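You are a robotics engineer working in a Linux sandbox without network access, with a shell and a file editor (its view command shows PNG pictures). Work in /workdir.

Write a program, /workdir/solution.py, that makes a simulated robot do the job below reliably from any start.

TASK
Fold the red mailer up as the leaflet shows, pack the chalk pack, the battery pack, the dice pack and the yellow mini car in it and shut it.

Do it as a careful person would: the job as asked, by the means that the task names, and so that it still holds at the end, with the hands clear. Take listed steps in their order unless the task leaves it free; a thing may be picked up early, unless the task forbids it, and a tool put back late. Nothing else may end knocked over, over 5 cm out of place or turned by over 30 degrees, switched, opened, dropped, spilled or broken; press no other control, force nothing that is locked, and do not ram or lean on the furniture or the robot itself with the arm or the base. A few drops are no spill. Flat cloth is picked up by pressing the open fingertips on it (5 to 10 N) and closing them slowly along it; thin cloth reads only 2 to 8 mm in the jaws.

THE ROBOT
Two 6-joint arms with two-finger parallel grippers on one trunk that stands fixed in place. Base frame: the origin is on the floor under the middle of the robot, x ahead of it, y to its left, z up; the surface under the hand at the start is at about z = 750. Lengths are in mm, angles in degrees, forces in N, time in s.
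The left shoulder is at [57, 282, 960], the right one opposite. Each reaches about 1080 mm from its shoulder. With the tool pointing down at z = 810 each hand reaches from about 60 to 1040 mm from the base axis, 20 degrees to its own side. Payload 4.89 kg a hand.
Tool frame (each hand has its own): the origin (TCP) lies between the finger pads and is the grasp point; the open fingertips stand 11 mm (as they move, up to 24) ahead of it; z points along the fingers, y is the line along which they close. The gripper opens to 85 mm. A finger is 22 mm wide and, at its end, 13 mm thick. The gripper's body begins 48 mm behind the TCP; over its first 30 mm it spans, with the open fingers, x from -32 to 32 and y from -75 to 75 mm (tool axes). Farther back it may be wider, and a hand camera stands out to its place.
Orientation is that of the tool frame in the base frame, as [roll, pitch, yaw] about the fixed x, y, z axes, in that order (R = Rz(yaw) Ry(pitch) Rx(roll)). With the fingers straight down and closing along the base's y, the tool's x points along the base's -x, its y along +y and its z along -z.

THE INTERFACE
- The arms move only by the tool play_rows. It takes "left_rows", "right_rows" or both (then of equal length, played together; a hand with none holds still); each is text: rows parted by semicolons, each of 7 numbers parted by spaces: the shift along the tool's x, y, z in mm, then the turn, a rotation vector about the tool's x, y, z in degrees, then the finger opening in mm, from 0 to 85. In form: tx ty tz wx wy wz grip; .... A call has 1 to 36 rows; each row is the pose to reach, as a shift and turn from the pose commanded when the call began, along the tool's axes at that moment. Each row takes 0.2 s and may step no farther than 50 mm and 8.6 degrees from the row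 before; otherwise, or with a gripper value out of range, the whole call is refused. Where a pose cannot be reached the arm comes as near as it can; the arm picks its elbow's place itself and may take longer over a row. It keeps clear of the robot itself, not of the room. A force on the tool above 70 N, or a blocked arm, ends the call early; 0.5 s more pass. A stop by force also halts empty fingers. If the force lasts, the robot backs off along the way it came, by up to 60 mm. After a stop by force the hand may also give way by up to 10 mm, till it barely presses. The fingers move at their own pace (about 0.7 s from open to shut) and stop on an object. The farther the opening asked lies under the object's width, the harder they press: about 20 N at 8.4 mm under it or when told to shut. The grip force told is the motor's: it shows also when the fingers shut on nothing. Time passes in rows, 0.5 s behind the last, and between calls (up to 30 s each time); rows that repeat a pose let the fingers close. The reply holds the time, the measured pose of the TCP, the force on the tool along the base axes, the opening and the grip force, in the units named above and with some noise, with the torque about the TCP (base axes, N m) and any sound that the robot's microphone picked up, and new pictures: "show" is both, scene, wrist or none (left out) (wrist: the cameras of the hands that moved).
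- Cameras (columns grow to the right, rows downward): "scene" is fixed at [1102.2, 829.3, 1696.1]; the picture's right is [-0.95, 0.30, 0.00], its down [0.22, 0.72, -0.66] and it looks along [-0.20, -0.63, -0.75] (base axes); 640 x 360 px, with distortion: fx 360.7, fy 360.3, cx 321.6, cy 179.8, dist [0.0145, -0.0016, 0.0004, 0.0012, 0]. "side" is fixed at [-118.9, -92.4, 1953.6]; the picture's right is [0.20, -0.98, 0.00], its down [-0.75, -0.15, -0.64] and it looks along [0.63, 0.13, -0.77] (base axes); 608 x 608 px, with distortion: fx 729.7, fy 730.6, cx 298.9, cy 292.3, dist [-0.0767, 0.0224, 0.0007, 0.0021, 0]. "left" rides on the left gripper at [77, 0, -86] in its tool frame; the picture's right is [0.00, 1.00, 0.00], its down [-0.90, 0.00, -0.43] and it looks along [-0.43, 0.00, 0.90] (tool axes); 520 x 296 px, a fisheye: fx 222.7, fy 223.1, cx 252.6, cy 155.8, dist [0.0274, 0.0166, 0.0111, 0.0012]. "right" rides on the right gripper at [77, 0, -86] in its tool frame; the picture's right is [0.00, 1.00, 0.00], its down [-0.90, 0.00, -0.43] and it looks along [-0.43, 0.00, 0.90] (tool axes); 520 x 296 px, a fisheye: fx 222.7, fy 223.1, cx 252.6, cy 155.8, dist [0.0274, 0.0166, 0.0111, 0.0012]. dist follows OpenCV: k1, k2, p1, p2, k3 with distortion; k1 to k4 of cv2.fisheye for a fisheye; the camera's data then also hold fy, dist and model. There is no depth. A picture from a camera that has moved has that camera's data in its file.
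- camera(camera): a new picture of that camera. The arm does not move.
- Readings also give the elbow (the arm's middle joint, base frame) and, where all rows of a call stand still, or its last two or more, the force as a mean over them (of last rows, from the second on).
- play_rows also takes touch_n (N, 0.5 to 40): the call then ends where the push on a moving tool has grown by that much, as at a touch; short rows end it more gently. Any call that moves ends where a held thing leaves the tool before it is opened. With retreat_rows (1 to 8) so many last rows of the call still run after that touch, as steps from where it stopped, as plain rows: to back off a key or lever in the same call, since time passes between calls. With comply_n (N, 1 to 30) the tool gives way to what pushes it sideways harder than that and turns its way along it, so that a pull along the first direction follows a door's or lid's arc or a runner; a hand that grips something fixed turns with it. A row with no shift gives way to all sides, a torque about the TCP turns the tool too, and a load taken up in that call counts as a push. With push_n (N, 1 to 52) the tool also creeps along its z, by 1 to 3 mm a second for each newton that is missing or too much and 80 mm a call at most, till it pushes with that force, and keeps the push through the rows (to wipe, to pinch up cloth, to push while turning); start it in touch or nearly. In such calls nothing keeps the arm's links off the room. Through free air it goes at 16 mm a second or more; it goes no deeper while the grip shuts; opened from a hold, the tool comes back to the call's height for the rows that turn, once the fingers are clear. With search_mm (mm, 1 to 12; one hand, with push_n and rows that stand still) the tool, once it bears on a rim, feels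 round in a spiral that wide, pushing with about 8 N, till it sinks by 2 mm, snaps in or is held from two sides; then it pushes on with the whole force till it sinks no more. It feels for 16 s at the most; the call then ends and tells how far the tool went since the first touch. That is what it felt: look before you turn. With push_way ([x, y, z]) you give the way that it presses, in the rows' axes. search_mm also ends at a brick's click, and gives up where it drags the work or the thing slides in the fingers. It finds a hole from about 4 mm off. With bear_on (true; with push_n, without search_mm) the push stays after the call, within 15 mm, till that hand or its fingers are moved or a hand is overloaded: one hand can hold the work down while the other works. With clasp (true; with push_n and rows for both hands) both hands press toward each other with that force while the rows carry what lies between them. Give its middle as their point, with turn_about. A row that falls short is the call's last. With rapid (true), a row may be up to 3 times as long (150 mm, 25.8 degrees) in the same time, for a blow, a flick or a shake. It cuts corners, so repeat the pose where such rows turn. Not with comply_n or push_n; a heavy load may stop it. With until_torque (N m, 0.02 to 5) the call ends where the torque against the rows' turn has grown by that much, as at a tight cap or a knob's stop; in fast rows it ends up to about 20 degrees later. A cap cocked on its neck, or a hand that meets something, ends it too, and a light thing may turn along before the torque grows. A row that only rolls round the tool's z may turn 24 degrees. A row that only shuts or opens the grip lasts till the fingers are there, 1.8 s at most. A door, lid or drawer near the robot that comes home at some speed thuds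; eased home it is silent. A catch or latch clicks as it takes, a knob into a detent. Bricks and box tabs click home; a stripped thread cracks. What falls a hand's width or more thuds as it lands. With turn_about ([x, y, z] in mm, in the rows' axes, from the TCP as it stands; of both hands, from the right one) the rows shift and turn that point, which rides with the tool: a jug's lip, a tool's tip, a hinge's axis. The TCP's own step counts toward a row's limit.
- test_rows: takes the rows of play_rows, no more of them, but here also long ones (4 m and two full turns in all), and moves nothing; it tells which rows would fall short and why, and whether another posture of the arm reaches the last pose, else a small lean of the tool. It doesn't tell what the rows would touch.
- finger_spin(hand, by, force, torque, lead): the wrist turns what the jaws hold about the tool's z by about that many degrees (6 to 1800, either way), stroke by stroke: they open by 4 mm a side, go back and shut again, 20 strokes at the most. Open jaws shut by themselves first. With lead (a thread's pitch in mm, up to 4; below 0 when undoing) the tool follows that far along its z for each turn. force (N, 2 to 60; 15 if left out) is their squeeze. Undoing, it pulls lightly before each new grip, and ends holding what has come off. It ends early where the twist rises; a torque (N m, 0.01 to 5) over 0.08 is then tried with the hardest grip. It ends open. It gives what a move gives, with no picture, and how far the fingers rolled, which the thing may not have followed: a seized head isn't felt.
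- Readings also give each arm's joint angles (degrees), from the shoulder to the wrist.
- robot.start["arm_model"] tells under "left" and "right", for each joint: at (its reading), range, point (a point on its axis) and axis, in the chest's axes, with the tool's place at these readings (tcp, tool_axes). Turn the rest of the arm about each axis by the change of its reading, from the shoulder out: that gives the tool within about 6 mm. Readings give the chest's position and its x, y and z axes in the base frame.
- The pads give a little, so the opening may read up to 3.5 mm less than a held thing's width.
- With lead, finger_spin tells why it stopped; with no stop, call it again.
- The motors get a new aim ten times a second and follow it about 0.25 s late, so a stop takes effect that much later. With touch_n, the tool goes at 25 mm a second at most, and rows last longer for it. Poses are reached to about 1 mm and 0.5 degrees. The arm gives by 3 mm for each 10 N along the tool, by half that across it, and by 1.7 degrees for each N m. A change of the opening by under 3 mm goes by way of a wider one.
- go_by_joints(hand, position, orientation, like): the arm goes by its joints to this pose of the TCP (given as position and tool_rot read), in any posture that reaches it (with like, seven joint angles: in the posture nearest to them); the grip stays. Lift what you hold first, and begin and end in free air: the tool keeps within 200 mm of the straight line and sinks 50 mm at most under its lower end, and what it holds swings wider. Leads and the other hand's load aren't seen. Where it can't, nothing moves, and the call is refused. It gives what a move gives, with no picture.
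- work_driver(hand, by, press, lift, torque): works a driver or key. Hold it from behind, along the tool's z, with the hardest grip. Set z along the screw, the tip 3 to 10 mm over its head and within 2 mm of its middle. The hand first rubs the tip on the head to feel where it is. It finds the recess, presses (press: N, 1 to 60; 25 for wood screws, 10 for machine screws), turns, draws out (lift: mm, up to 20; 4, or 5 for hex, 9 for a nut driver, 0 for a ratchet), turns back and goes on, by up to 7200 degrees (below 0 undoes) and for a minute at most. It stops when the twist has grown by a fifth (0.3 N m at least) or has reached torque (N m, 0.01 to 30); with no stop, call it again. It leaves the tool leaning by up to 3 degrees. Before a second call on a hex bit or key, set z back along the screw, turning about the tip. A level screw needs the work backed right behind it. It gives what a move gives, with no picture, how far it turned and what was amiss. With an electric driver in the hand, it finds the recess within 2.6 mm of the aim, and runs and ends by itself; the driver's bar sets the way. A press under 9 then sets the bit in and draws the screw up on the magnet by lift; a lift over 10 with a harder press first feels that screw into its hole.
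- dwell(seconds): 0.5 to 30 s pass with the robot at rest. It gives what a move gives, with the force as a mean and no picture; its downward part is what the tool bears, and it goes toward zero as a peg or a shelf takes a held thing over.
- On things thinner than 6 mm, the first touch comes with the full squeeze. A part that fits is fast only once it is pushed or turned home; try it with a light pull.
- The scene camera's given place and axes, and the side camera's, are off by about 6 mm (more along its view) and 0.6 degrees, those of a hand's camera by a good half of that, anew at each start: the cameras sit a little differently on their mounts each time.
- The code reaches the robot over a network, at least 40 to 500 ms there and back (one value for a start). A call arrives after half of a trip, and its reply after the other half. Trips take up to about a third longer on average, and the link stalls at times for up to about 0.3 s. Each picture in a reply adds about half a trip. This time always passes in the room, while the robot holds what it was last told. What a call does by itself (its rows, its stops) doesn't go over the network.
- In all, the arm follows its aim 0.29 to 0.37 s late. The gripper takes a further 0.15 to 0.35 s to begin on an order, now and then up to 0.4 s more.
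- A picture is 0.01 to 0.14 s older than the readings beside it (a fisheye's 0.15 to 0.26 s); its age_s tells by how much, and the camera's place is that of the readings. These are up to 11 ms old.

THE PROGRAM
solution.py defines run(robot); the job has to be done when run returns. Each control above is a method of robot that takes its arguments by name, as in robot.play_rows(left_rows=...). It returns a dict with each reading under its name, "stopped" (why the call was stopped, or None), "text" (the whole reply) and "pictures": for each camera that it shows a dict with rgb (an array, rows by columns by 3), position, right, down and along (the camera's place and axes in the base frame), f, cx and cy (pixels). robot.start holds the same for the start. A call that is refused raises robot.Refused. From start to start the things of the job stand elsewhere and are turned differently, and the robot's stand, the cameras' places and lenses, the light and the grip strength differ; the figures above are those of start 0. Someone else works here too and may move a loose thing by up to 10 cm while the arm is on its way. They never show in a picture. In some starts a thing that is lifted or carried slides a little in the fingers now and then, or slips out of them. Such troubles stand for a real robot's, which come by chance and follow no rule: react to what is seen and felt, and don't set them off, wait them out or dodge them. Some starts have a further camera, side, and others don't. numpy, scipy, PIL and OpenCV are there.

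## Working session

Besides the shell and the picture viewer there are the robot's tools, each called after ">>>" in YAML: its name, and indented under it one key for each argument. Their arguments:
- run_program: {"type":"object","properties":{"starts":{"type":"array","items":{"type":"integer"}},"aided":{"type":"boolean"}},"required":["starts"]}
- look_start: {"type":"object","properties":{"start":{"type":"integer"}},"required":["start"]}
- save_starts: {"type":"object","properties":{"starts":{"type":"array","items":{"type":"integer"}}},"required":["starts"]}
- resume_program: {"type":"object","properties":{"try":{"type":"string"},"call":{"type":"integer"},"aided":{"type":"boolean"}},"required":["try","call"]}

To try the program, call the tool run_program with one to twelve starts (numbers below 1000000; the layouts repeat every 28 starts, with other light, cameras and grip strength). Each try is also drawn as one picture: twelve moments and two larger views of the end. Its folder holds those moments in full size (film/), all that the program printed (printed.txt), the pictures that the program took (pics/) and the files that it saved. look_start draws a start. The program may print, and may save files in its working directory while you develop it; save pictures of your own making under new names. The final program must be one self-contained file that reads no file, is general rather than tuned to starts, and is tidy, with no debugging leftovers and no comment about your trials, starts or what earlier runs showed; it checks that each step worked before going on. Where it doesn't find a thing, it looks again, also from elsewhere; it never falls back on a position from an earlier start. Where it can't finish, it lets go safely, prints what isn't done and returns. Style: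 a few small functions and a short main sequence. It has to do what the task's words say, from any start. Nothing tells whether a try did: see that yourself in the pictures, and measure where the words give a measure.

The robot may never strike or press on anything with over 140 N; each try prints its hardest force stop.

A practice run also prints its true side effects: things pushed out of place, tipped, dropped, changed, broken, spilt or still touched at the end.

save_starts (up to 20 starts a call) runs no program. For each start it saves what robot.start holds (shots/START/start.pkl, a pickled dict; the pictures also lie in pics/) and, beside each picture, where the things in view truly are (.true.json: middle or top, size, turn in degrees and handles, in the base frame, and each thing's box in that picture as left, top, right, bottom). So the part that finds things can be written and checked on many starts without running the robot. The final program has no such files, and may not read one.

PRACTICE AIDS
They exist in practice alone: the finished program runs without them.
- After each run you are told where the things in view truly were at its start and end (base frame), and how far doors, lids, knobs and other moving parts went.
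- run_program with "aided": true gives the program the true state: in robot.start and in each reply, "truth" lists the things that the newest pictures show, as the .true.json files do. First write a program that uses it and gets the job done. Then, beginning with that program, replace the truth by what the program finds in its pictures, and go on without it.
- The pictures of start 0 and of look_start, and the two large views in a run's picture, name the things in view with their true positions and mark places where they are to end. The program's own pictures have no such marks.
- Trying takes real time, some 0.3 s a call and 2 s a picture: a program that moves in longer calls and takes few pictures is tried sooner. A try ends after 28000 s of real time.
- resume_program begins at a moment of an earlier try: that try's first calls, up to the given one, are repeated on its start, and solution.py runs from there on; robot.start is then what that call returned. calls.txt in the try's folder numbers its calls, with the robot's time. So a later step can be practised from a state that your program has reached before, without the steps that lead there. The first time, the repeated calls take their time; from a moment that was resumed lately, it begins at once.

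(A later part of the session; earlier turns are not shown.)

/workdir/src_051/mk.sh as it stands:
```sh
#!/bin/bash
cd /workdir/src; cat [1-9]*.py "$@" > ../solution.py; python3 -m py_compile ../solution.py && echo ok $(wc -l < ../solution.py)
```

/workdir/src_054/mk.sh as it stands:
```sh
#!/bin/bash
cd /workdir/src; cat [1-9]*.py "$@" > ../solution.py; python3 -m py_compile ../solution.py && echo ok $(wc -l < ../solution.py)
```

```bash
cd /workdir/src; cat 80_job.py dev.py fake.py; cat ../dev/t_way.py ../dev/t_plan.py ../dev/load.py
```

```text
# ---------------------------------------------------------------- the steps

class Step:
    """A step of the job: the ways to do it, the angles that it should leave and the least that will do.

    The spare is by how much the angles may fall short of that after several tries.
    """

    def __init__(self, title, ways, result=(), least=(), spare=0):
        self.title, self.ways, self.result, self.least, self.spare = title, ways, dict(result), dict(least), spare
        self.errands = []

    def done(self, rig, tries):
        return all(rig.mailer.angles[name] >= angle - self.spare * (tries > 2) for name, angle in self.least.items())

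    def attempt(self, rig, way):
        """Pin the mailer down with one hand and do the work with the other."""
        worker, holder = rig.hands[way.hand], rig.hands[OTHER[way.hand]]
        make_room(rig, holder.name, [rig.mailer.frame @ pose for pose in way.pin])
        holder.travel(way.pin[0])
        holder.look()
        try:
            holder.require(not holder.move(*way.pin[1:], touch_n=15), "something is in the way of the holding hand")
            holder.arrive(way.pin[-1])
            holder.bear_down(40)
            way.work(worker, rig.mailer)
        except Trouble:
            worker.back_out()
            raise
        finally:
            holder.ease_off()
            holder.arrive(*way.pin[-2::-1])


class Rolling(Step):
    """A step that is done once both tabs of a side wall have clicked home, which also fixes its angles."""

    def done(self, rig, tries):
        locked = (rig.heard.count("click") >= 2 or tries > 3) and super().done(rig, tries)
        if locked:
            rig.mailer.angles.update(self.result)
        return locked


class Packing(Step):
    """A step that puts one good in the mailer."""

    def __init__(self, good, names, over_board):
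        work = doing(put_in, good=good)
        super().__init__(f"pack the {good.name}", [Way(name, work, None) for name in names])
        self.good, self.seeker, self.errands = good, names[0], over_board

    def done(self, rig, tries):
        spot = search(rig, self.seeker, self.good)[self.good]
        self.errands = [grasp(rig, self.seeker, spot, self.good.size[1]).shifted(Z * height) for height in (0, 50, 100)]
        x, y, _ = rig.mailer.frame.inverse().apply(spot.p)
        return abs(x) < WING_ROOT and abs(y) < HALF_DEPTH - 8

    def attempt(self, rig, way):
        """Take the good to the mailer or, if it lies too close to another, take it by its ends and move it aside."""
        hand, good, held = rig.hands[way.hand], self.good, None
        onward = [rig.mailer.frame @ pose for pose in rehearse(way.work, rig.mailer)[0]]
        try:
            spots = hover(rig, way.hand, good, onward)
            shift = shift_for_room(rig.room, spots, good)
            if shift is None:
                held = take(rig, way.hand, spots[good], good.size[1])
                hand.arrive(held.shifted(Z * 95), frame=WORLD)
                way.work(hand, rig.mailer)
            else:
                held = take(rig, way.hand, spots[good] @ Pose(0 * Z, turn(Z, 90)), good.size[0])
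                put_back(rig, way.hand, held.shifted(shift))
                hand.back_out()
        except Trouble:
            if held and hand.aim.grip == 0 and hand.opening > 12:
                put_back(rig, way.hand, held)
            hand.back_out()
            raise


def doing(work, **settings):
    return lambda hand, mailer: work(hand, mailer, **settings)


def ways(*groups):
    """Every way to combine a hand, a piece of work and a pin for the other hand out of each group."""
    return [Way(name, work, held) for works, pins in groups for work in works for held in pins for name in HANDS]


def side_pins(s):
    bearing = 90 + 90 * s
    return [pin(-55 * s, -10, bearing, 10), pin(-55 * s, -10, bearing, 3), pin(-55 * s, 0, bearing + 40 * s, 14, -s * X)]


def wall_steps():
    def ears(end, angle):
        return {f"{side} {end} ear": angle for side in SIDE.values()}

    def raising(x, camera, slant=0, nip_slant=0):
        return doing(raise_front, x=x, camera=camera * X, slants=(nip_slant, slant))

    front, back, over = [], [], []
    for s in BOTH:
        front += [([raising(40 * s, c, slant * s) for slant in (0, -25) for c in BOTH],
                   [pin(-40 * s, 10, 90 + s * aside, lean) for aside, lean in ((40, 30), (90, 25), (130, 30), (60, 12))]),
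                  ([raising(-23 * s, s)], [pin(-78 * s, 8, 90 + s * aside, 42) for aside in (60, 90, 115)]),
                  ([raising(75 * s, -s, -slant * s, -nip_slant * s) for slant, nip_slant in ((25, 0), (40, 0), (40, 40))],
                   [pin(-x * s, 12, 90 + s * aside, 42, camera) for x in (20, 75) for aside, camera in ((60, None), (90, Y))])]
        back += [([doing(fold_back, s=s, camera=c * X) for c in BOTH], [pin(x * s, -30, -90, 42) for x in (30, -20, 58, -55)])]
        over += [([doing(fold_front, x=45 * s, camera=s * X)],
                  [pin(-50 * s, 20, 90 + aside * s, lean, -Y) for aside, lean in ((102, 20), (110, 12))]),
                 ([doing(fold_front, x=75 * s, camera=-s * X)],
                  [pin(-70 * s, 20, 90 + 90 * s, lean, c * Y) for lean in (30, 42) for c in BOTH])]
    return [Step("raise the front wall", ways(*front), {"front wall": 47}, {"front wall": 28}),
            Step("fold the back wall", ways(*back), {"back wall": 88, "lid": -18, **ears("back", -41)}, {"back wall": 85}, 8),
            Step("fold the front wall", ways(*over), {"front wall": 90, **ears("front", -33)}, {"front wall": 86}, 8)]


def side_steps():
    ears, sides, wings = [], [], []
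    for s, side in SIDE.items():
        pair, wing = (f"{side} front ear", f"{side} back ear"), f"{side} lid wing"
        ears.append(Step(f"fold the {side} ears", ways(([doing(fold_ears, s=s)], side_pins(s))),
                         dict.fromkeys((*pair, "front wall", "back wall"), 88), dict.fromkeys(pair, 65)))
        sides.append(Rolling(f"roll the {side} side wall", ways(([doing(roll_side, s=s)], side_pins(s))),
                             {f"{side} outer wall": 90, f"{side} wall top": 92, f"{side} inner wall": 88},
                             {f"{side} outer wall": 75}))
        wings.append(Step(f"fold the {side} lid wing", ways(([doing(fold_wing, s=s)], [lid_stop(s)])),
                          {wing: 94, "lid": -18}, {wing: 89}, 6))
    return ears + sides[::-1] + wings


def tuck_step():
    groups = [([doing(fold_tuck, x=45 * s, camera=s * X)], [pin(-x * s, -15, 90 + 90 * s, lean, -Y) for x, lean in ((36, 11), (43, 4))])
              for s in BOTH]
    return Step("crease the tuck flap", ways(*groups), {"tuck flap": 58, "lid": -28}, {"tuck flap": 42})


def packing_steps(room):
    """A step for each good, to be done by a hand that reaches the whole board."""
    def over_board(s):
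        return [on_table(*room.board) @ tips(vec(0, y, 10), axes(-Z, s * X), 55) for y in (-120, 0, 120)]

    def reach(name):
        return max(posture(name, over_board(s)).slack.min() for s in BOTH)

    names = sorted(HANDS, key=reach, reverse=True)
    return [Packing(good, names[:1 + (reach(names[1]) > PLENTY)], over_board(1) + over_board(-1)) for good in GOODS]


def shut_step():
    groups = [([doing(shut_lid, x=x * s, camera=-s * X) for x in (40, 0)], [wall_pin(s)]) for s in BOTH]
    return Step("shut the lid", ways(*groups), {"back wall": 91, "lid": 91, "tuck flap": 88}, {"lid": 79, "tuck flap": 74})


# ---------------------------------------------------------------- moving the mailer

def front_wall_grips(mailer):
    """Poses before and on the front wall, from which the fingers can pinch it."""
    angle = mailer.angles["front wall"] if mailer.angles["front wall"] < 76 else 91
    along = -Y * cos(angle) + Z * sin(angle)
    grips = [tips(vec(x * s, -HALF_DEPTH, CARD / 2) + along * 30, axes(-along * cos(slant) - s * X * sin(slant), c * s * X))
             for s in BOTH for x, slant, c in ((50, 0, 1), (50, 0, -1), (72, 32, -1), (-20, 32, -1))]
    return [[grip.backed(85).opened(30), grip] for grip in grips]


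def flat_grips():
    """Poses over and on the flat base, from which the open fingertips can drag it."""
    grips = [tips(vec(0, 50, CARD + 4), axes(-Z, heading(bearing)), 85) for bearing in (0, 90, 180, 270)]
    return [[grip.shifted(Z * 100), grip] for grip in grips]


def drag(rig, hand, before, grip, track):
    """Drag the flat blank along a track by pressing on it.  The fingers slip, so it goes a little at a time."""
    for goal in (*track[4:-1:4], track[-1], track[-1]):
        shift = (goal - rig.mailer.place) * (1, 1, 0)
        if norm(shift) > 4:
            hand.arrive(before, grip)
            hand.press(9)
            hand.move(hand.aim.shifted(1.35 * shift), step=5, frame=WORLD, push_n=9)
            rig.mailer.place = rig.mailer.place + shift
            hand.arrive(hand.here.shifted(before.p - grip.p))
            hand.look(tolerance=40)


def carry(rig, hand, before, grip, track):
    """Pinch the front wall and take the mailer along a track, just off the table or else over the board."""
    lift = Z * (LIFT if rig.room.mailer_margin(rig.mailer, track).min() < 0 else 1.5)
    places = smoothed(np.vstack([rig.mailer.place, track[1:]]))
    hand.require(not hand.move(grip.opened(30), touch_n=10), "the fingers do not get round the front wall")
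    hand.grip(0, hold=3)
    hand.require(1 < hand.opening < 8, "the fingers missed the front wall")
    hand.move(*(on_table(*place) @ grip.shifted(lift) for place in places), frame=WORLD, step=15)
    rig.mailer.place = places[-1]
    hand.move(grip, grip.opened(before.grip), step=8, hold=2)
    hand.arrive(before)


def move_mailer(rig, steps, shunned, enough):
    """Move the mailer to where the coming steps fit: by its front wall or, while that is flat, by pressing on it."""
    flat = rig.mailer.angles["front wall"] < 28
    grips = list(itertools.product(HANDS, flat_grips() if flat else front_wall_grips(rig.mailer)))
    for i, ((name, (before, grip)), track) in enumerate(route(rig, steps, grips, flat, shunned, enough)):
        hand, frames = rig.hands[name], [on_table(*place) for place in track]
        if i:
            survey(rig)
        hand.require(norm(track[0, :2] - rig.mailer.place[:2]) < 25, "the mailer has gone astray")
        held = [frame @ grip.shifted(Z * lift) for lift in (0, LIFT) for frame in frames]
        make_room(rig, name, [frames[0] @ before, *held, frames[-1] @ before])
        hand.travel(before)
        hand.look()
        try:
            (drag if flat else carry)(rig, hand, before, grip, track)
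        except Trouble:
            hand.back_out()
            raise


# ---------------------------------------------------------------- the job

def carry_out(rig, steps):
    """Work at the first of the steps, in one way after another, till it is seen to be done."""
    step, tried, places, enough, rig.heard = steps[0], [], [], 8, ""
    for round_ in range(12):
        if step.done(rig, len(tried)):
            return
        fitting = sorted(ways_that_fit(rig, step, enough), key=tried.count)
        try:
            if fitting and round_ % 4 < 3:
                tried.append(fitting[0])
                places.append(rig.mailer.place)
                step.attempt(rig, fitting[0])
            else:
                move_mailer(rig, steps, places, enough)
        except NoRoom:
            enough = max(0, enough - 4)
        except (Trouble, rig.robot.Refused) as trouble:
            print(f"{step.title}: {trouble}")
        survey(rig, step.result if tried else ())
    if not step.done(rig, len(tried)):
        raise Trouble("it has failed too often")


def run(robot):
    rig, steps = Rig(robot), [*wall_steps(), *side_steps(), tuck_step()]
    try:
        get_bearings(rig)
        steps += [*packing_steps(rig.room), shut_step()]
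        while steps:
            carry_out(rig, steps)
            steps.pop(0)
        print("The mailer is folded, packed and shut.")
    except (Trouble, robot.Refused) as trouble:
        print(f"Giving up, as {trouble}.  Not done: {'; '.join(step.title for step in steps)}.")
        for hand in rig.hands.values():
            with contextlib.suppress(Trouble, robot.Refused):
                hand.back_out()

# ================================================================ development overlay
import builtins, pickle, traceback
np.set_printoptions(precision=1, suppress=True, linewidth=200)
LOG, TR = open('log.txt', 'w'), open('trace.txt', 'w')
def log(*a, **k): builtins.print(*a, **k, file=LOG, flush=True)
TRUTH = {}
_call = Rig.call
NCALL = [0]
def _traced(self, control, **a):
    r = _call(self, control, **a); NCALL[0] += 1
    for t in r.get('truth') or []: TRUTH[t['name']] = t
    if 'left_wrist_force' in r:
        import sys
        f = sys._getframe(1); names = []
        while f:
            if f.f_code.co_name not in ('play', 'move', 'arrive', 'travel', 'grip', 'press', 'wait', 'ease_off'): names.append('%s:%d' % (f.f_code.co_name, f.f_lineno)); break
            f = f.f_back
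        F = self.mailer.frame; s = '%d %.0f %s' % (NCALL[0], r['time_s'], names[0])
        for h in self.hands.values():
            m = F.inverse() @ h.measured(); tip = m.p + m.R[:, 2] * finger_length(min(85, h.opening))
            s += ' %s%s %s F%s g%.1f' % ('*' if h.name + '_rows' in a else '', h.name[0].upper(), tip, F.R.T @ h.reading('wrist_force'), h.opening)
        notes = [l[:160] for l in r['text'].split('\n') if not l.startswith(('time_s', 'left_', 'right_', 'chest', 'stops so', 'hardest')) and 'joints allow' not in l and 'changed by as much' not in l and l.strip()]
        TR.write(re.sub(r' +', ' ', s) + ' ' + ' | '.join(notes) + '\n'); TR.flush()
    return r
Rig.call = _traced
def short(angles): return ' '.join('%s=%.0f' % (''.join(w[0] for w in k.split()), v) for k, v in angles.items() if abs(v) > 1.5)
def true_mailer():
    t = TRUTH['red mailer']
    return Mailer([*t['centre'][:2], t['yaw']], {n: TRUTH['red mailer ' + n]['now'] for n in list(PANELS)[1:] if 'red mailer ' + n in TRUTH})

REC = []
def snap(self):
    for c in ('scene', 'side') + HANDS:
        try: self.rig.call('camera', camera=c)
        except Exception: pass
    if 'red mailer' in TRUTH: m = true_mailer(); log('  snap', NCALL[0], m.place, short({k: v for k, v in m.angles.items() if 'lid' in k or 'tuck' in k or k == 'front wall'}))
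Hand.snap = snap; Rehearsal.snap = Rehearsal.nothing
_shoot = shoot
def shoot(rig, cameras=CAMERAS):
    v = _shoot(rig, cameras)
    REC.append(dict(call=NCALL[0], cameras=list(cameras), aims={n: (h.measured().p, h.measured().R, h.opening) for n, h in rig.hands.items()}, truth=dict(TRUTH), place=rig.mailer.place.copy(), angles=dict(rig.mailer.angles), mounts={k: m.copy() for k, m in rig.mounts.items()}, room=rig.room and (rig.room.table, rig.room.leaflet, rig.room.board), pics=[{k: x for k, x in w.lens.items() if k != 'rgb'} for w in v]))
    pickle.dump(REC, open('looks.pkl', 'wb'))
    return v
_measure = measure
def measure(rig, views, expected):
    import sys, time
    t0 = time.process_time(); share = _measure(rig, views, expected); m = rig.mailer
    s = '  %s #%d c%d %s sh%.2f %.0fs %s' % (sys._getframe(2).f_code.co_name if sys._getframe(1).f_code.co_name == 'look' else 'survey', len(REC) - 1, NCALL[0], m.place.round(), share, time.process_time() - t0, short({k: m.angles[k] for k in expected}))
    if 'red mailer' in TRUTH:
        t = true_mailer(); e = m.place - t.place; e[2] = wrap(e[2])
        s += ' ERR %s' % e + (' tilt %s' % TRUTH['red mailer']['tilt'] if TRUTH['red mailer']['tilt'] else '') + ' TRUE ' + short({k: v + 1e-3 * 0 for k, v in t.angles.items() if k in expected or abs(v - m.angles[k]) > 7})
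    log(re.sub(r' +', ' ', s)); return share
_search = search
def search(rig, name, good):
    spots = _search(rig, name, good); p = spots[good]; t = TRUTH.get(good.name)
    log('  search #%d' % (len(REC) - 1), good.name, p.p[:2].round(), 'in box', rig.mailer.frame.inverse().apply(p.p)[:2].round(), t and ('ERR %s %.0f' % (p.p[:2] - t['centre'][:2], wrap(2 * (atan(p.R[1, 0], p.R[0, 0]) - t['yaw'])) / 2))); return spots
_shift = shift_for_room
def shift_for_room(*a):
    s = _shift(*a)
    if s is not None: log('  SHIFT', s)
    return s
def _logged(cls):
    f = cls.attempt
    def attempt(self, rig, way):
        log(self.title.upper(), 'way', self.ways.index(way), way.hand, 'c%d t%.0f' % (NCALL[0], rig.readings['time_s']))
        try: f(self, rig, way)
        except Trouble as e: log('  TROUBLE', e, 'c%d' % NCALL[0]); raise
        finally:
            if rig.heard.strip(): log('  ', rig.heard.strip())
    cls.attempt = attempt
_logged(Step); _logged(Packing)
_move = move_mailer
def move_mailer(rig, steps, *a):
    log('MOVE c%d t%.0f' % (NCALL[0], rig.readings['time_s']))
    try: _move(rig, steps, *a)
    except Trouble as e: log('  TROUBLE', e); raise
    log('  to', rig.mailer.place)
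_run = run
def run(robot):
    try: _run(robot)
    except Exception: log(traceback.format_exc()); print('CRASH')
    import resource; log('END cpu %.0f mem %.0f' % (resource.getrusage(0).ru_utime, resource.getrusage(0).ru_maxrss / 1e3))
# kinematic stand-in for the robot: checks the program's logic offline
import pickle,json,glob,numpy as np
from scipy.spatial.transform import Rotation as Rot
def truth(s):
    T={}
    for f in glob.glob(f'/workdir/shots/{s}/pics/*true.json'):
        for t in json.load(open(f))['things']: T[t['name']]=t
    return T
class Fake:
    class Refused(Exception): pass
    def __init__(s,n):
        s.start=pickle.load(open(f'/workdir/shots/{n}/start.pkl','rb')); s.start['truth']=list(truth(n).values()); s.s={k:v for k,v in s.start.items() if k not in('truth',)}; s.s['text']=''; s.s['stopped']=None
    def play_rows(s,**a):
        for h in('left','right'):
            if h+'_rows' in a:
                rows=np.array([[float(v) for v in r.split()] for r in a[h+'_rows'].split(';')]); assert len(rows)<=36
                Rs=Rot.from_rotvec(np.vstack([[0,0,0],rows[:,3:6]]),degrees=True); assert np.degrees((Rs[:-1].inv()*Rs[1:]).magnitude()).max()<8.6
                assert np.linalg.norm(np.diff(np.vstack([[0,0,0],rows[:,:3]]),axis=0),axis=1).max()<50
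                R=Rot.from_euler('xyz',s.s[h+'_tool_rot'],True); touch=a.get('touch_n',99)<10; r=rows[3 if touch and len(rows)>3 else -1]
                s.s[h+'_position']=np.array(s.s[h+'_position'])+R.apply(r[:3]); s.s[h+'_tool_rot']=(R*Rot.from_rotvec(r[3:6],degrees=True)).as_euler('xyz',True); s.s[h+'_opening']=r[6]
                s.s['time_s']+=.2*len(rows)+.8
        return dict(s.s,stopped='touch' if touch else None)
    def dwell(s,seconds): s.s['time_s']+=seconds; return dict(s.s)
    def camera(s,camera): return dict(s.s)
import t_plan
from t_plan import *
_cw=load.clear_way
def cw(rig,name,goal,*a):
    try: return _cw(rig,name,goal,*a)
    except Trouble:
        f=sys._getframe(1)
        if f.f_code.co_name!='go_to_first':
            st=rig.hands[name].aim; o=rig.hands[OTHER[name]].aim
            print('NOWAY',name,f.f_back.f_code.co_name,'from',st.p,st.R[:,2],st.R[:,0],free_gaps(rig,name,[st]),'\n   to',goal.p,goal.R[:,2],goal.R[:,0],free_gaps(rig,name,[goal]),'\n   other',o.p,o.R[:,2],'mailer',rig.mailer.place)
            raise SystemExit
        raise
load.clear_way=cw
for s in map(int,sys.argv[1:]):
    try: sim(s)
    except SystemExit: print(s,STATE['out'])
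from load import *
import resource
R=pickle.load(open('rooms.pkl','rb'))
def true_room(s):
    t=truth(s); m=t['red mailer']; b=t['goods board']
    ta,le,_=R[s]
    return Room(ta,le,vec(*b['centre'][:2],b['yaw'])),Mailer([*m['centre'][:2],m['yaw']])
Hand.felt=lambda s,d:20.
Hand.snap=Rehearsal.snap=lambda s:None
def _look(s,expected=(),tolerance=0): s.rig.mailer.angles.update(expected)
Hand.look=_look
STATE={}
def survey(rig,expected=()):
    for n in HANDS:
        if not watch(rig,n): STATE['out'].append('nowatch'+n[0])
def search(rig,name,good):
    if STATE.get(good.name): return {good:rig.mailer.frame}
    t=truth(STATE['s'])[good.name]; STATE['spot']=on_table(*t['centre'][:2],t['yaw']); return {good:STATE['spot']}
import load; load.search=search; load.shoot=lambda r,c:[0]; load.spot_good=lambda *a:STATE['spot']; load.survey=lambda r: survey(r)
_route=load.route
def rt(rig,steps,grips,*a):
    r=_route(rig,steps,grips,*a)
    STATE['out'].append('{%s}'%' '.join('%s%d%s'%(g[0][0],[id(x) for x in grips].index(id(g))%(len(grips)//2),'^' if rig.room.mailer_margin(rig.mailer,t).min()<0 else '') for g,t in r)); return r
load.route=rt
_req=Hand.require
Hand.require=lambda s,c,t: None if any(w in t for w in('missed','get round','slipped','in the way','in the way of the h','does not go','way of the lid')) else _req(s,c,t)
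def sim(s):
    STATE.clear(); STATE['s']=s; out=STATE['out']=[]; rig=Rig(Fake(s)); rig.room,rig.mailer=true_room(s); survey(rig); t0=time.time()
    out.append('%s edge %.0f'%(rig.mailer.place.round(),on_table(*rig.room.table).inverse().apply(rig.mailer.frame.p)[1]))
    steps=[*wall_steps(),*side_steps(),tuck_step(),*packing_steps(rig.room),shut_step()]
    for i,step in enumerate(steps):
        tried=[]; en=8
        for k in range(8):
            fit=sorted(ways_that_fit(rig,step,en),key=tried.count)
            try:
                if fit and k%4<3:
                    tried.append(fit[0]); mg=rate_ways(rig.room,step,rig.mailer,rig.mailer.place[None]).max()
                    step.attempt(rig,fit[0]); rig.mailer.angles.update(step.result); out.append('%d%s%.0f'%(i,fit[0].hand[0],mg))
                    if isinstance(step,Packing): STATE[step.good.name]=1
                    survey(rig); break
                else:
                    move_mailer(rig,steps[i:],[rig.mailer.place] if fit else [],en); out.append('->%s'%rig.mailer.place.round())
            except Trouble as e:
                out.append('!%d %s'%(i,e))
                if 'no room' in str(e):
                    en-=4
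                    if en<0: k=9; break
            survey(rig)
        else: k=9
        if k==9: out.append('FAIL'); break
    print(s,' '.join(out),'cpu %.0f sim %.0f mem %.0f'%(time.time()-t0,rig.readings['time_s'],resource.getrusage(0).ru_maxrss/1e3),flush=True)
if __name__=='__main__':
    for s in [int(a) for a in sys.argv[1:]]: sim(s)
import glob,sys,pickle,json,time
sys.path.insert(0,'/workdir/src')
exec(''.join(open(f).read() for f in sorted(glob.glob('/workdir/src/[1-9]*.py'))))
from fake import Fake,truth
np.set_printoptions(precision=1, suppress=True, linewidth=200)
def sheet(T,C,f='/workdir/pics/s.png'):
    h=max(t.shape[0] for t in T); w=max(t.shape[1] for t in T)
    T=[np.pad(t,((0,h-t.shape[0]),(0,w-t.shape[1]),(0,0))) for t in T]
    while len(T)%C: T.append(T[0]*0)
    cv2.imwrite(f,np.vstack([np.hstack(T[i:i+C]) for i in range(0,len(T),C)])[...,::-1])
def img(v): return np.ascontiguousarray(np.clip(255*(v.rgb*.55)**.8,0,255).astype(np.uint8))
def dots(im,uv,c,k=1):
    for u,w in np.reshape(uv,(-1,2)):
        if abs(u)<1e4 and abs(w)<1e4: cv2.circle(im,(int(round((u+.5)*k*8-4)),int(round((w+.5)*k*8-4))),6,c,-1,cv2.LINE_AA,3)
```

```bash
cd /workdir/dev; export OMP_NUM_THREADS=1; (timeout 550 python t_way.py 16 18 20 21 > /tmp/a1.txt 2>&1 &  timeout 550 python t_way.py 24 26 27 3 > /tmp/a2.txt 2>&1 ; wait); cat /tmp/a1.txt /tmp/a2.txt
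```

```text
16 [ 670.  102. -140.] edge 101 0l40 1r40 2l29 {r0} ->[ 770.  162. -110.] 3r17 4l17 5l21 6r40 7r30 {r3} ->[670.  62. -70.] 8l32 9l18 10r40 11r40 12r40 13r40 14l40 cpu 88 sim 830 mem 145
18 [ 703.  134. -102.] edge 202 0r40 {l7^} ->[ 683.  294. -142.] 1r40 2l40 3r40 {l7} ->[ 663.  254. -122.] 4l40 5l36 6r26 7r32 {r3} ->[643. 134. -82.] 8l32 9l18 10l40 11l40 12l40 13l40 14l36 cpu 127 sim 888 mem 154
20 [ 729.  109. -137.] edge 91 0l40 1r40 2l40 3r40 {r0} ->[ 709.   69. -117.] 4l40 5l33 6r25 7r32 {r5} ->[609. -71. -87.] 8l32 9r18 10r30 11r30 12r30 13r30 14r40 cpu 92 sim 834 mem 154
21 [ 688.  191. -161.] edge 198 0l40 1r12 2l40 {l7} ->[ 668.  331. -121.] 3r32 4l38 5l28 6r38 7r32 {r3} ->[588. 131. -61.] 8l32 9l18 10r40 11r40 12r40 13r40 14r40 cpu 92 sim 833 mem 160
24 [ 736.  209. -154.] edge 120 0l40 1r40 2l40 3r40 {l7} ->[ 616.  129. -134.] 4l40 5l40 6r40 7r32 {r5} ->[636. 109. -94.] 8l32 9l15 10l40 11l40 12l40 13l40 14r40 cpu 107 sim 854 mem 150
26 [ 743.  236. -121.] edge 105 0l40 {l7} ->[ 743.  236. -151.] 1r34 2l40 3r40 {l7} ->[ 643.  156. -131.] 4l40 5l40 6r40 7r32 {r5} ->[623.  96. -91.] 8l32 9l18 10r31 11r31 12r31 13r31 14r40 cpu 114 sim 866 mem 152
27 [ 769.  239. -146.] edge 173 0l40 1r11 2l40 {l7} ->[ 769.  259. -106.] 3r13 4l25 5l36 6r18 {r3} ->[ 609.  159. -106.] 7r31 8l30 9l18 10r18 11r18 12r18 13r18 14r40 cpu 90 sim 845 mem 156
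3 [756.  66. -38.] edge 235 0r40 1l17 {l6} ->[ 756.  226. -108.] 2l40 3r21 4l34 5l14 6r26 7r24 {r3} ->[676.  86. -68.] 8l32 9l18 10r40 11r40 12r40 13r40 14l38 cpu 93 sim 847 mem 159
```

```bash
cd /workdir/src; cat 50_seeing.py
```

```text
# ---------------------------------------------------------------- pictures

class View:
    """One picture: how it maps to space, where it is red and where the robot or the leaflet hides things."""

    sights, casts = {}, {}

    def __init__(self, rig, camera, picture):
        self.camera, self.lens, self.mount = camera, picture, rig.mounts[camera]
        self.given = Pose(picture["position"], np.c_[picture["right"], picture["down"], picture["along"]])
        rgb = cv2.GaussianBlur(picture["rgb"].astype(np.float32), (0, 0), .6) + 2
        self.rgb = rgb / white_of(rgb, self.casts.setdefault(camera, white_of(rgb, 1, 1.5)), 1.2)
        r, g, b = self.rgb.transpose(2, 0, 1)
        self.redness = r - (g + b) / 2
        red = (r > 1.5 * g) & (r > 1.5 * b) & (g < 1.35 * b)
        red &= ndimage.binary_erosion(red) | (self.redness > .55 * ndimage.maximum_filter(self.redness, 3))
        self.hidden, near_robot = self.robot_masks(rig)
        dark = (self.rgb.max(2) < np.where(near_robot, .45, .15)) & ~red
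        self.card = np.where(red, 1, np.where(self.hidden | ndimage.binary_dilation(dark), 0, -1)).astype(np.float32)
        if rig.room:
            self.mask_leaflet(rig.room.leaflet)

    @property
    def pose(self):
        return self.given @ Pose(self.mount[:3], turn(self.mount[3:], 1.0))

    def project(self, points):
        x, y, z = np.moveaxis(self.pose.inverse().apply(points), -1, 0)
        k = self.lens["dist"]
        if self.lens["model"] == "fisheye":
            radius = np.hypot(x, y) + 1e-9
            angle = np.arctan2(radius, z)
            scale = angle * np.polyval([*k[::-1], 1], angle * angle) / radius
            u, v = x * scale, y * scale
        else:
            x, y = np.clip(np.array([x, y]) / np.maximum(z, 1), -2, 2)
            square = x * x + y * y
            scale = np.polyval([k[4], k[1], k[0], 1], square) + 2 * (k[2] * y + k[3] * x)
            u, v = x * scale + k[3] * square, y * scale + k[2] * square
        return np.stack([self.lens["f"] * u + self.lens["cx"], self.lens["fy"] * v + self.lens["cy"]], -1)

    def rays(self, pixels=None):
        """The direction in which these pixels look, or all; none beyond the picture."""
        if self.camera not in self.sights:
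            lens, (rows, columns) = self.lens, np.indices(self.rgb.shape[:2])
            flat = np.stack([(columns - lens["cx"]) / lens["f"], (rows - lens["cy"]) / lens["fy"]], -1)
            undistort = cv2.fisheye.undistortPoints if lens["model"] == "fisheye" else cv2.undistortPoints
            flat = undistort(flat.reshape(-1, 1, 2), np.eye(3), np.array(lens["dist"], float)).reshape(flat.shape)
            self.sights[self.camera] = unit(np.dstack([flat, np.ones(rows.shape)])).transpose(2, 0, 1).astype(np.float32)
        parts = [part if pixels is None else read_off(part, pixels) for part in self.sights[self.camera]]
        return np.stack(parts, -1) @ self.pose.R.T.astype(np.float32)

    def robot_masks(self, rig):
        """Where the picture shows the arms, and where it might."""
        def cover(balls, radii):
            balls = (balls - self.pose.p).astype(np.float32)
            mask = (rays @ balls.T > np.sqrt(np.maximum(0, dot(balls, balls) - radii ** 2))).any(-1)
            return cv2.resize(mask.astype(np.uint8), self.rgb.shape[1::-1], interpolation=cv2.INTER_NEAREST) > 0

        rays, sure, maybe = self.rays()[::2, ::2], False, False
        for name, hand in rig.hands.items():
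            balls = posture(name, [hand.measured().opened(min(hand.opening, 85))]).balls[0, 0]
            if name == self.camera:
                sure, maybe = sure | cover(balls[TOOL][:4], TOOL_RADII[:4]), maybe | cover(balls[TOOL][:6], TOOL_RADII[:6] + 25)
            else:
                sure, maybe = sure | cover(balls, RADII + 6), maybe | cover(balls, RADII + 35)
            sure |= cover(SHOULDER[name] - np.outer((0, 70, 140), Z), np.full(3, 80))
        return sure, maybe

    def mask_leaflet(self, leaflet):
        x, y = pierce(leaflet_sheet(leaflet), self.pose.p, self.rays())
        self.card[(abs(x) < SHEET[0] / 2 + 8) & (abs(y) < SHEET[1] / 2 + 8)] = 0

    def sample(self, image, points):
        """What a map of this picture holds where it shows the points."""
        return read_off(image, self.project(points))


def white_of(rgb, cast, spread):
    """The colour of the lighter ones among those pixels that are about grey, given the camera's colour cast."""
    pixels = rgb[::4, ::4].reshape(-1, 3)
    grey = pixels[(pixels / cast).max(1) < spread * (pixels / cast).min(1)]
    return np.median(grey[grey.sum(1) >= np.median(grey.sum(1))], 0)


def read_off(image, pixels):
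    return ndimage.map_coordinates(image, np.moveaxis(pixels[..., ::-1], -1, 0), order=1)


def pierce(plane, eye, rays):
    """Where rays from the eye meet the xy plane of a pose, in its axes; far out where they miss it."""
    eye, rays = plane.inverse().apply(eye), rays @ plane.R
    reach = -eye[2] / np.where(rays[..., 2] * eye[2] < 0, rays[..., 2], -1e-9 * eye[2])
    return eye[0] + reach * rays[..., 0], eye[1] + reach * rays[..., 1]


def best_place(score, around, span, step):
    """The place (x, y, yaw) that scores best and its score: first on a grid, then on finer ones."""
    span, step = vec(*span), vec(*step)
    for _ in range(3):
        offsets = [np.arange(-(half // stride), half // stride + 1) * stride for half, stride in zip(span, step)]
        places = around + np.array(list(itertools.product(*offsets)))
        scores = in_batches(score, places, 1000)
        around, span, step = places[scores.argmax()], np.minimum(span, step * 1.01), step / 3
    return around, scores.max()


def contrast(view, image, inner, outer, limit):
    """A score for places: by how much a map is higher at the inner points of a thing than at the outer ones."""
    def score(places):
        inside, outside = (view.sample(image, placed(points, places)) for points in (inner, outer))
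        return np.clip(np.where(inside * outside == 0, 0, inside - outside), -limit, limit).mean(-1) / limit
    return score


def rim_pairs(size, gaps):
    """Points just inside and just outside the rim of a rectangle."""
    rim, out = rim_of(rectangle(size), 40)
    return (np.vstack([rim + s * gap * out for gap in gaps]) for s in (-1, 1))


# ---------------------------------------------------------------- finding the room

CELL = 5.0
PLAN = np.stack(np.meshgrid(np.arange(0, 1400, CELL), np.arange(-1000, 1200, CELL), TABLE), -1)[:, :, 0]


def find_blank(view):
    """The place of the flat blank: the largest red patch on the plane of the table, within the arms' reach."""
    patches, count = ndimage.label((view.sample(view.card, PLAN) > 0) & (norm(PLAN[..., :2] - (100, 0)) < 1000))
    if not count:
        raise Trouble("nothing red is in view")
    middle = PLAN[patches == np.bincount(patches.ravel())[1:].argmax() + 1].mean(0)
    place, score = best_place(overlap([view], Mailer()), vec(*middle[:2], 0), (120, 120, 180), (15, 15, 9))
    if score < .6:
        raise Trouble("no flat blank is in view")
    return place


def edge_map(views):
    """For each cell of the table's plane, the edge that the views show there, as the square of its normal."""
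    edges, count = 0, 1
    for view in views:
        pixels = view.project(PLAN)
        plain = ndimage.binary_erosion(read_off(view.card, pixels) < -.99)
        for channel in np.log(view.rgb).transpose(2, 0, 1):
            down, across = np.gradient(read_off(channel, pixels))
            slope = across + 1j * down
            edges = edges + plain * slope ** 2 / (abs(slope) ** 2 + .04 ** 2)
        count = count + plain
    return edges / count


def find_table(views, blank):
    """The place of the table's front edge: a long straight edge before the blank, with another a table's depth behind."""
    edges, line = edge_map(views), np.arange(-600, 600, 12)[:, None] * X

    def place(guesses):
        return np.c_[blank[:2] - guesses[:, :1] * heading(guesses[:, 2] + 90)[:, :2], guesses[:, 2]]

    def score(guesses):
        points = placed(np.vstack([line, line + DEPTH * Y]), place(guesses))
        found = read_off(edges, (points - PLAN[0, 0])[..., :2] / CELL).mean(-1)
        return -(found * np.exp(-2j * np.radians(guesses[:, 2]))).real

    facing = atan(blank[1], blank[0]) - 90
    return place(best_place(score, vec(DEPTH / 2, 0, facing), (DEPTH / 2 - 30, 0, 90), (6, 1, 1))[0][None])[0]


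def in_all(scores):
    return lambda places: sum(score(places) for score in scores)


def on_the_table(table, what, scores, swing, step):
    """The place on the table that scores best."""
    def place(guesses):
        return np.c_[placed(at_height(guesses[:, :2], 0), table[None])[0, :, :2], guesses[:, 2] + table[2]]

    guess, best = best_place(lambda guesses: in_all(scores)(place(guesses)), vec(0, DEPTH / 2, 0),
                             (800, DEPTH / 2 - 40, swing), (24, 24, step))
    if best < .3:
        raise Trouble(f"the {what} is not in view")
    return place(guess[None])[0]


def leaflet_score(view, blank):
    """A score for places of the leaflet, whose paper is warmer in colour than wall and table."""
    warm = np.clip(np.log(view.rgb[..., 0] / view.rgb[..., 2]), -.1, .2) + 1
    warm[shows(view, Mailer(blank), view.rays()) | view.hidden | (view.rgb.max(2) < .15)] = 0
    return contrast(view, warm, *(LEANING_SHEET.apply(points) for points in rim_pairs(SHEET, (6, 22))), .1)


def board_score(view):
    r, g, b = view.rgb.transpose(2, 0, 1)
    wood = np.where(view.hidden | (view.card > 0), 0, 1 + (g > 1.2 * b) * (r > g) * 1.0)
    return contrast(view, wood, *(points + BOARD[2] * Z for points in rim_pairs(BOARD, (6, 20))), 1)


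def find_room(views, blank):
    table = find_table(views, blank)
    leaflet = on_the_table(table, "leaflet", [leaflet_score(view, blank) for view in views], 35, 7)
    for view in views:
        view.mask_leaflet(leaflet)
    return Room(table, leaflet, on_the_table(table, "board", [board_score(view) for view in views], 90, 12))


# ---------------------------------------------------------------- measuring the mailer

Outline = namedtuple("Outline", "points panels errors slopes due")


def overlap(views, mailer):
    """A score for places: how much of the mailer would lie where the pictures are red."""
    points = mailer.points(COARSE)
    return lambda places: np.mean([view.sample(view.card, placed(points, places)).mean(-1) for view in views], 0)


def faces_toward(view, mailer):
    """The pose of that face of each panel which the camera sees."""
    frame, eye = mailer.frame, view.pose.p
    poses = {name: frame @ pose for name, pose in folded(mailer.angles).items()}
    return {name: pose.backed(-CARD * ((eye - pose.p) @ pose.R[:, 2] > 0)) for name, pose in poses.items()}


def shows(view, mailer, rays, names=PANELS):
    """Which of the rays meet one of these panels."""
    met, eye, faces = np.zeros(rays.shape[:-1], bool), view.pose.p, faces_toward(view, mailer)
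    for name in names:
        spots = np.stack([*pierce(faces[name], eye, rays), np.ones(met.shape)], -1)
        met |= (spots @ BOUNDS[name].T).max(-1) < 0
    return met


def outline_errors(view, mailer, reach):
    """Points of the mailer's outline that the view shows, each with its panel and how far off the seen edge is.

    Also gives, for each point, by how much a shift of it would lessen that error.  Errors are in
    multiples of what is usual.
    """
    faces = faces_toward(view, mailer)
    points = np.vstack([faces[name].apply(RIMS[name][0]) for name in PANELS])
    outward = np.vstack([RIMS[name][1] @ faces[name].R.T for name in PANELS])
    panel = np.repeat(np.arange(len(PANELS)), [len(RIMS[name][0]) for name in PANELS])
    normals = np.array([face.R[:, 2] for face in faces.values()])[panel]
    pixels = view.project(points)
    slopes = np.stack([view.project(points + axis) - pixels for axis in (X, Y, Z)], 1)
    across = unit(dot(slopes.swapaxes(1, 2), np.cross(normals, outward)[:, None])[:, ::-1] * (1, -1) + 1e-9)
    slopes = dot(slopes, across[:, None])
    sense = np.sign(dot(slopes, outward))[:, None]
    across, slopes = across * sense, slopes * sense

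    def beside(offsets):
        return pixels[:, None] + across[:, None] * offsets[..., None]

    probes = beside(np.maximum(1, norm(slopes))[:, None] * vec(-1.5, 1.5, 4))
    rays = view.rays(probes)
    outlined = (shows(view, mailer, rays) == (True, False, False)).all(1) & (norm(rays).min(1) > .9)
    offsets = np.arange(-reach, reach + .1, .5)
    red = read_off(view.card, beside(offsets)) > .5
    ends = np.where(red[:, :-1] & ~red[:, 1:], abs(offsets[:-1]), np.inf)
    around = offsets[ends.argmin(1), None] + np.linspace(-2.5, 2.5, 11)
    card, redness = read_off(view.card, beside(around)), read_off(view.redness, beside(around))
    good = outlined & np.isfinite(ends.min(1)) & (card[:, :2].min(1) > .9) & (card[:, -2:].max(1) < -.9)
    share = (redness - redness[:, -1:]) / np.maximum(redness[:, :1] - redness[:, -1:], .02)
    errors = around[:, 0] + .5 * share.clip(0, 1.1).sum(1) - .25
    usual = np.hypot(.6, .7 * norm(slopes))
    due = outlined & (abs(read_off(view.card, beside(vec(-2, 2)))).min(1) > .9)
    return Outline(points[good], panel[good], (errors / usual)[good], (slopes / usual[:, None])[good], (due | good).sum())


def linearised(view, mailer, reach):
    """Outline errors, and how they change with the place, the creases and the mounts of the cameras."""
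    points, panel, errors, slopes, _ = outline_errors(view, mailer, reach)
    frame, poses, camera = mailer.frame, folded(mailer.angles), view.pose

    def turning(axis, pivot):
        return dot(slopes, np.cross(np.radians(axis), points - pivot))

    columns = [slopes[:, 0], slopes[:, 1], turning(Z, frame.p)]
    for name in CREASES:
        pose, moved = frame @ poses[name], np.isin(panel, [list(PANELS).index(far) for far in carried_by(name)])
        columns.append(moved * turning(pose.R @ np.cross(PANELS[name].out, Z), pose.apply(PANELS[name].hinge + Z * CARD / 2)))
    mount = np.array([*(-slopes @ axis for axis in camera.R.T), *(-turning(axis, camera.p) for axis in camera.R.T)])
    columns += [column * (name == view.camera) for name in CAMERAS for column in mount]
    return errors, np.array(columns).T


def fit_outline(views, mailer, doubt, mounts=None, reaches=(8, 5, 3, 3)):
    """Move the mailer till its outline lies on the pictures' red edges.

    The doubt says how far each crease may be off.  Mounts that are given are set right in the same go.
    """
    mount_doubt = np.hstack([vec(6, 6, 9, .6, .6, .6) * (1 if name == "scene" else .55) for name in CAMERAS])
    spread = np.r_[40, 40, 15, [doubt[name] for name in CREASES], mount_doubt * (1 if mounts else 1e-4)]
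    gone = np.zeros(len(spread))
    for reach in reaches:
        errors, slopes = (np.concatenate(parts) for parts in zip(*(linearised(view, mailer, reach) for view in views)))
        step, weights = 0 * gone, np.ones(len(errors))
        for scale in (4, 2, 1, 1, 1):
            weighted = slopes.T * weights / 4
            step = np.linalg.solve(weighted @ slopes + np.diag(spread ** -2.), weighted @ errors - gone / spread ** 2)
            weights = 1 / (1 + ((errors - slopes @ step) / scale) ** 2) ** 2
        gone += step
        mailer.place = mailer.place + step[:3]
        mailer.angles = {name: mailer.angles[name] + change for name, change in zip(CREASES, step[3:])}
        for name, change in zip(CAMERAS if mounts else (), step[-18:].reshape(3, 6)):
            mounts[name] += change


def agreement(views, mailer):
    """The share of the mailer's outline that the pictures bear out."""
    outlines = [outline_errors(view, mailer, 4) for view in views]
    return sum((abs(outline.errors) < 2).sum() for outline in outlines) / (10 + sum(outline.due for outline in outlines))


def scan_crease(views, mailer, name):
    """The angle of a crease at which its panels best explain the red that the rest leaves unexplained."""
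    moving, poses, now = carried_by(name), folded(mailer.angles), mailer.angles[name]
    crease = mailer.frame @ poses[name] @ Pose(PANELS[name].hinge + Z * CARD / 2, np.eye(3))
    relative = {far: crease.inverse() @ mailer.frame @ poses[far] for far in moving}
    angles = np.r_[now, np.arange(0 if PANELS[name].parent == "base" else -72, 125, 6)]
    spins = (crease.R @ turn(np.cross(PANELS[name].out, Z), angles - now)).swapaxes(1, 2)
    points = crease.p + np.vstack([relative[far].apply(FINE[far]) for far in moving]) @ spins
    normals = np.vstack([np.tile(relative[far].R[:, 2], (len(FINE[far]), 1)) for far in moving]) @ spins
    area = 0
    for view in views:
        rays = unit(points - view.pose.p)
        bare = ~shows(view, mailer, rays, [other for other in PANELS if other not in moving])
        area = area + 64 * (view.sample(view.card, points) * bare * abs(dot(rays, normals))).sum(1)
    return angles[np.argmax(area - 250 * (angles != now) - 4 * abs(angles - now))]


def misfit(views, mailer):
    """The area that is red in the pictures but not in the model, or the other way round."""
    middle, area = mailer.frame.apply(vec(0, 60, 30)), 0
    for view in views:
        rays, card = view.rays()[::3, ::3], view.card[::3, ::3]
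        near = (card != 0) & (norm(np.cross(rays, middle - view.pose.p)) < 450)
        wrong = shows(view, mailer, rays[near]) != (card[near] > 0)
        area += wrong.sum() * (3 * norm(middle - view.pose.p) / view.lens["f"]) ** 2
    return area


def measure_mailer(views, guesses, loose):
    """The mailer as the pictures show it, and how well they agree with it.

    Earlier guesses and simpler readings of the pictures are kept unless a later one fits clearly better.
    """
    def fitted(guess, scan):
        mailer = guess.bent({})
        doubt = {name: 10 if name in loose else 3 if abs(angle) > 3 else .5 for name, angle in guess.angles.items()}
        for _ in range(2 if scan else 0):
            for name in loose:
                mailer.angles[name] = scan_crease(views, mailer, name)
        fit_outline(views, mailer, doubt)
        return mailer

    def searched(guess):
        return Mailer(best_place(overlap(views, guess), guess.place, (140, 140, 40), (20, 20, 10))[0], guess.angles)

    best, least, share = None, np.inf, 0
    for starts in (guesses, map(searched, guesses)):
        for guess, scan in itertools.product(starts, (False, True)[:1 + bool(loose)]):
            mailer = fitted(guess, scan)
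            area = misfit(views, mailer)
            if area < least - 700:
                best, least, share = mailer, area, agreement(views, mailer)
        if share > .55:
            break
    return best, share


# ---------------------------------------------------------------- finding the goods

Good = namedtuple("Good", "name size hues saturation set_down shove_to")
GOODS = (Good("chalk pack", (74, 33, 17), (95, 155), .15, -30, -61),
         Good("battery pack", (54, 31, 17), (250, 305), .17, 0, -28),
         Good("dice pack", (68, 20, 19), (208, 242), .26, 20, -2),
         Good("yellow mini car", (68, 29, 21), (39, 64), .57, 40, None))


def spot_good(view, room, good):
    """Where this view shows a good on the table or the board, with x along it, or None."""
    def on_level(pixels, floor):
        level = Pose(Z * (TABLE + floor + .65 * good.size[2]), np.eye(3))
        return np.stack([*pierce(level, view.pose.p, view.rays(pixels)), np.full(len(pixels), TABLE)], -1)

    hue, saturation, value = cv2.cvtColor(view.rgb.astype(np.float32), cv2.COLOR_RGB2HSV).transpose(2, 0, 1)
    coloured = (good.hues[0] < hue) & (hue < good.hues[1]) & (saturation > good.saturation) & (value > .2)
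    scale = view.lens["f"] / max(view.pose.p[2] - TABLE, 120)
    specks, _ = ndimage.label(coloured & ~view.hidden, np.ones((3, 3)))
    coloured = (specks > 0) & (np.bincount(specks.ravel())[specks] > 30 * scale ** 2)
    patches, _ = ndimage.label(ndimage.binary_dilation(coloured, iterations=int(2 + 9 * scale)))
    best = (.3, None)
    for label, box in enumerate(ndimage.find_objects(patches), 1):
        pixels = (np.argwhere(coloured[box] & (patches[box] == label)) + (box[0].start, box[1].start))[:, ::-1] * 1.0
        middle = on_level(pixels.mean(0)[None], BOARD[2])
        if len(pixels) < 10 or not -12 < on_table(*room.table).inverse().apply(middle[0])[1] < DEPTH:
            continue
        on_board = block(on_table(*room.board), BOARD).distance(middle)[0] < 0
        centre, sides, angle = cv2.minAreaRect(on_level(pixels, BOARD[2] * on_board)[:, :2].astype(np.float32))
        ratios = np.sort(sides)[::-1] / good.size[:2] + 1e-6
        likeness = np.prod(np.minimum(ratios, 1 / ratios))
        if likeness > best[0]:
            best = (likeness, on_table(*centre, angle + 90 * (sides[1] > sides[0])))
    return best[1]
```

```bash
cd /workdir; rm -rf src_055; cp -r src src_055; cd src; ./mk.sh dev.py; cd ..; python -c "import ast;ast.parse(open('solution.py').read())"; wc -l solution.py; cat L.sh T.sh
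```

```text
ok 2021
2021 solution.py
#!/bin/bash
# L.sh RUN_START [from-pattern] [lines]: compact log
sed -n "/${2:-.}/,\$p" /workdir/runs/$1/log.txt | grep -v "^ *attempt\|^ *nip\|^ *scoop\|^ *slide\|^ *fold_[ewf]\|^ *roll\|^ *put_in" | sed 's/(the readings.*//; s/stopped: stopped in//; s/the force on the tool passed its limit at//; s/ sh0/ /; s/ [0-9]*s / /' | cut -c1-${4:-150} | head -${3:-40}
#!/bin/bash
# T.sh RUN_START from to [width]
awk -v a=$2 -v b=$3 '$1>=a&&$1<=b' /workdir/runs/$1/trace.txt | grep -v shoot | cut -c1-${4:-200}
```

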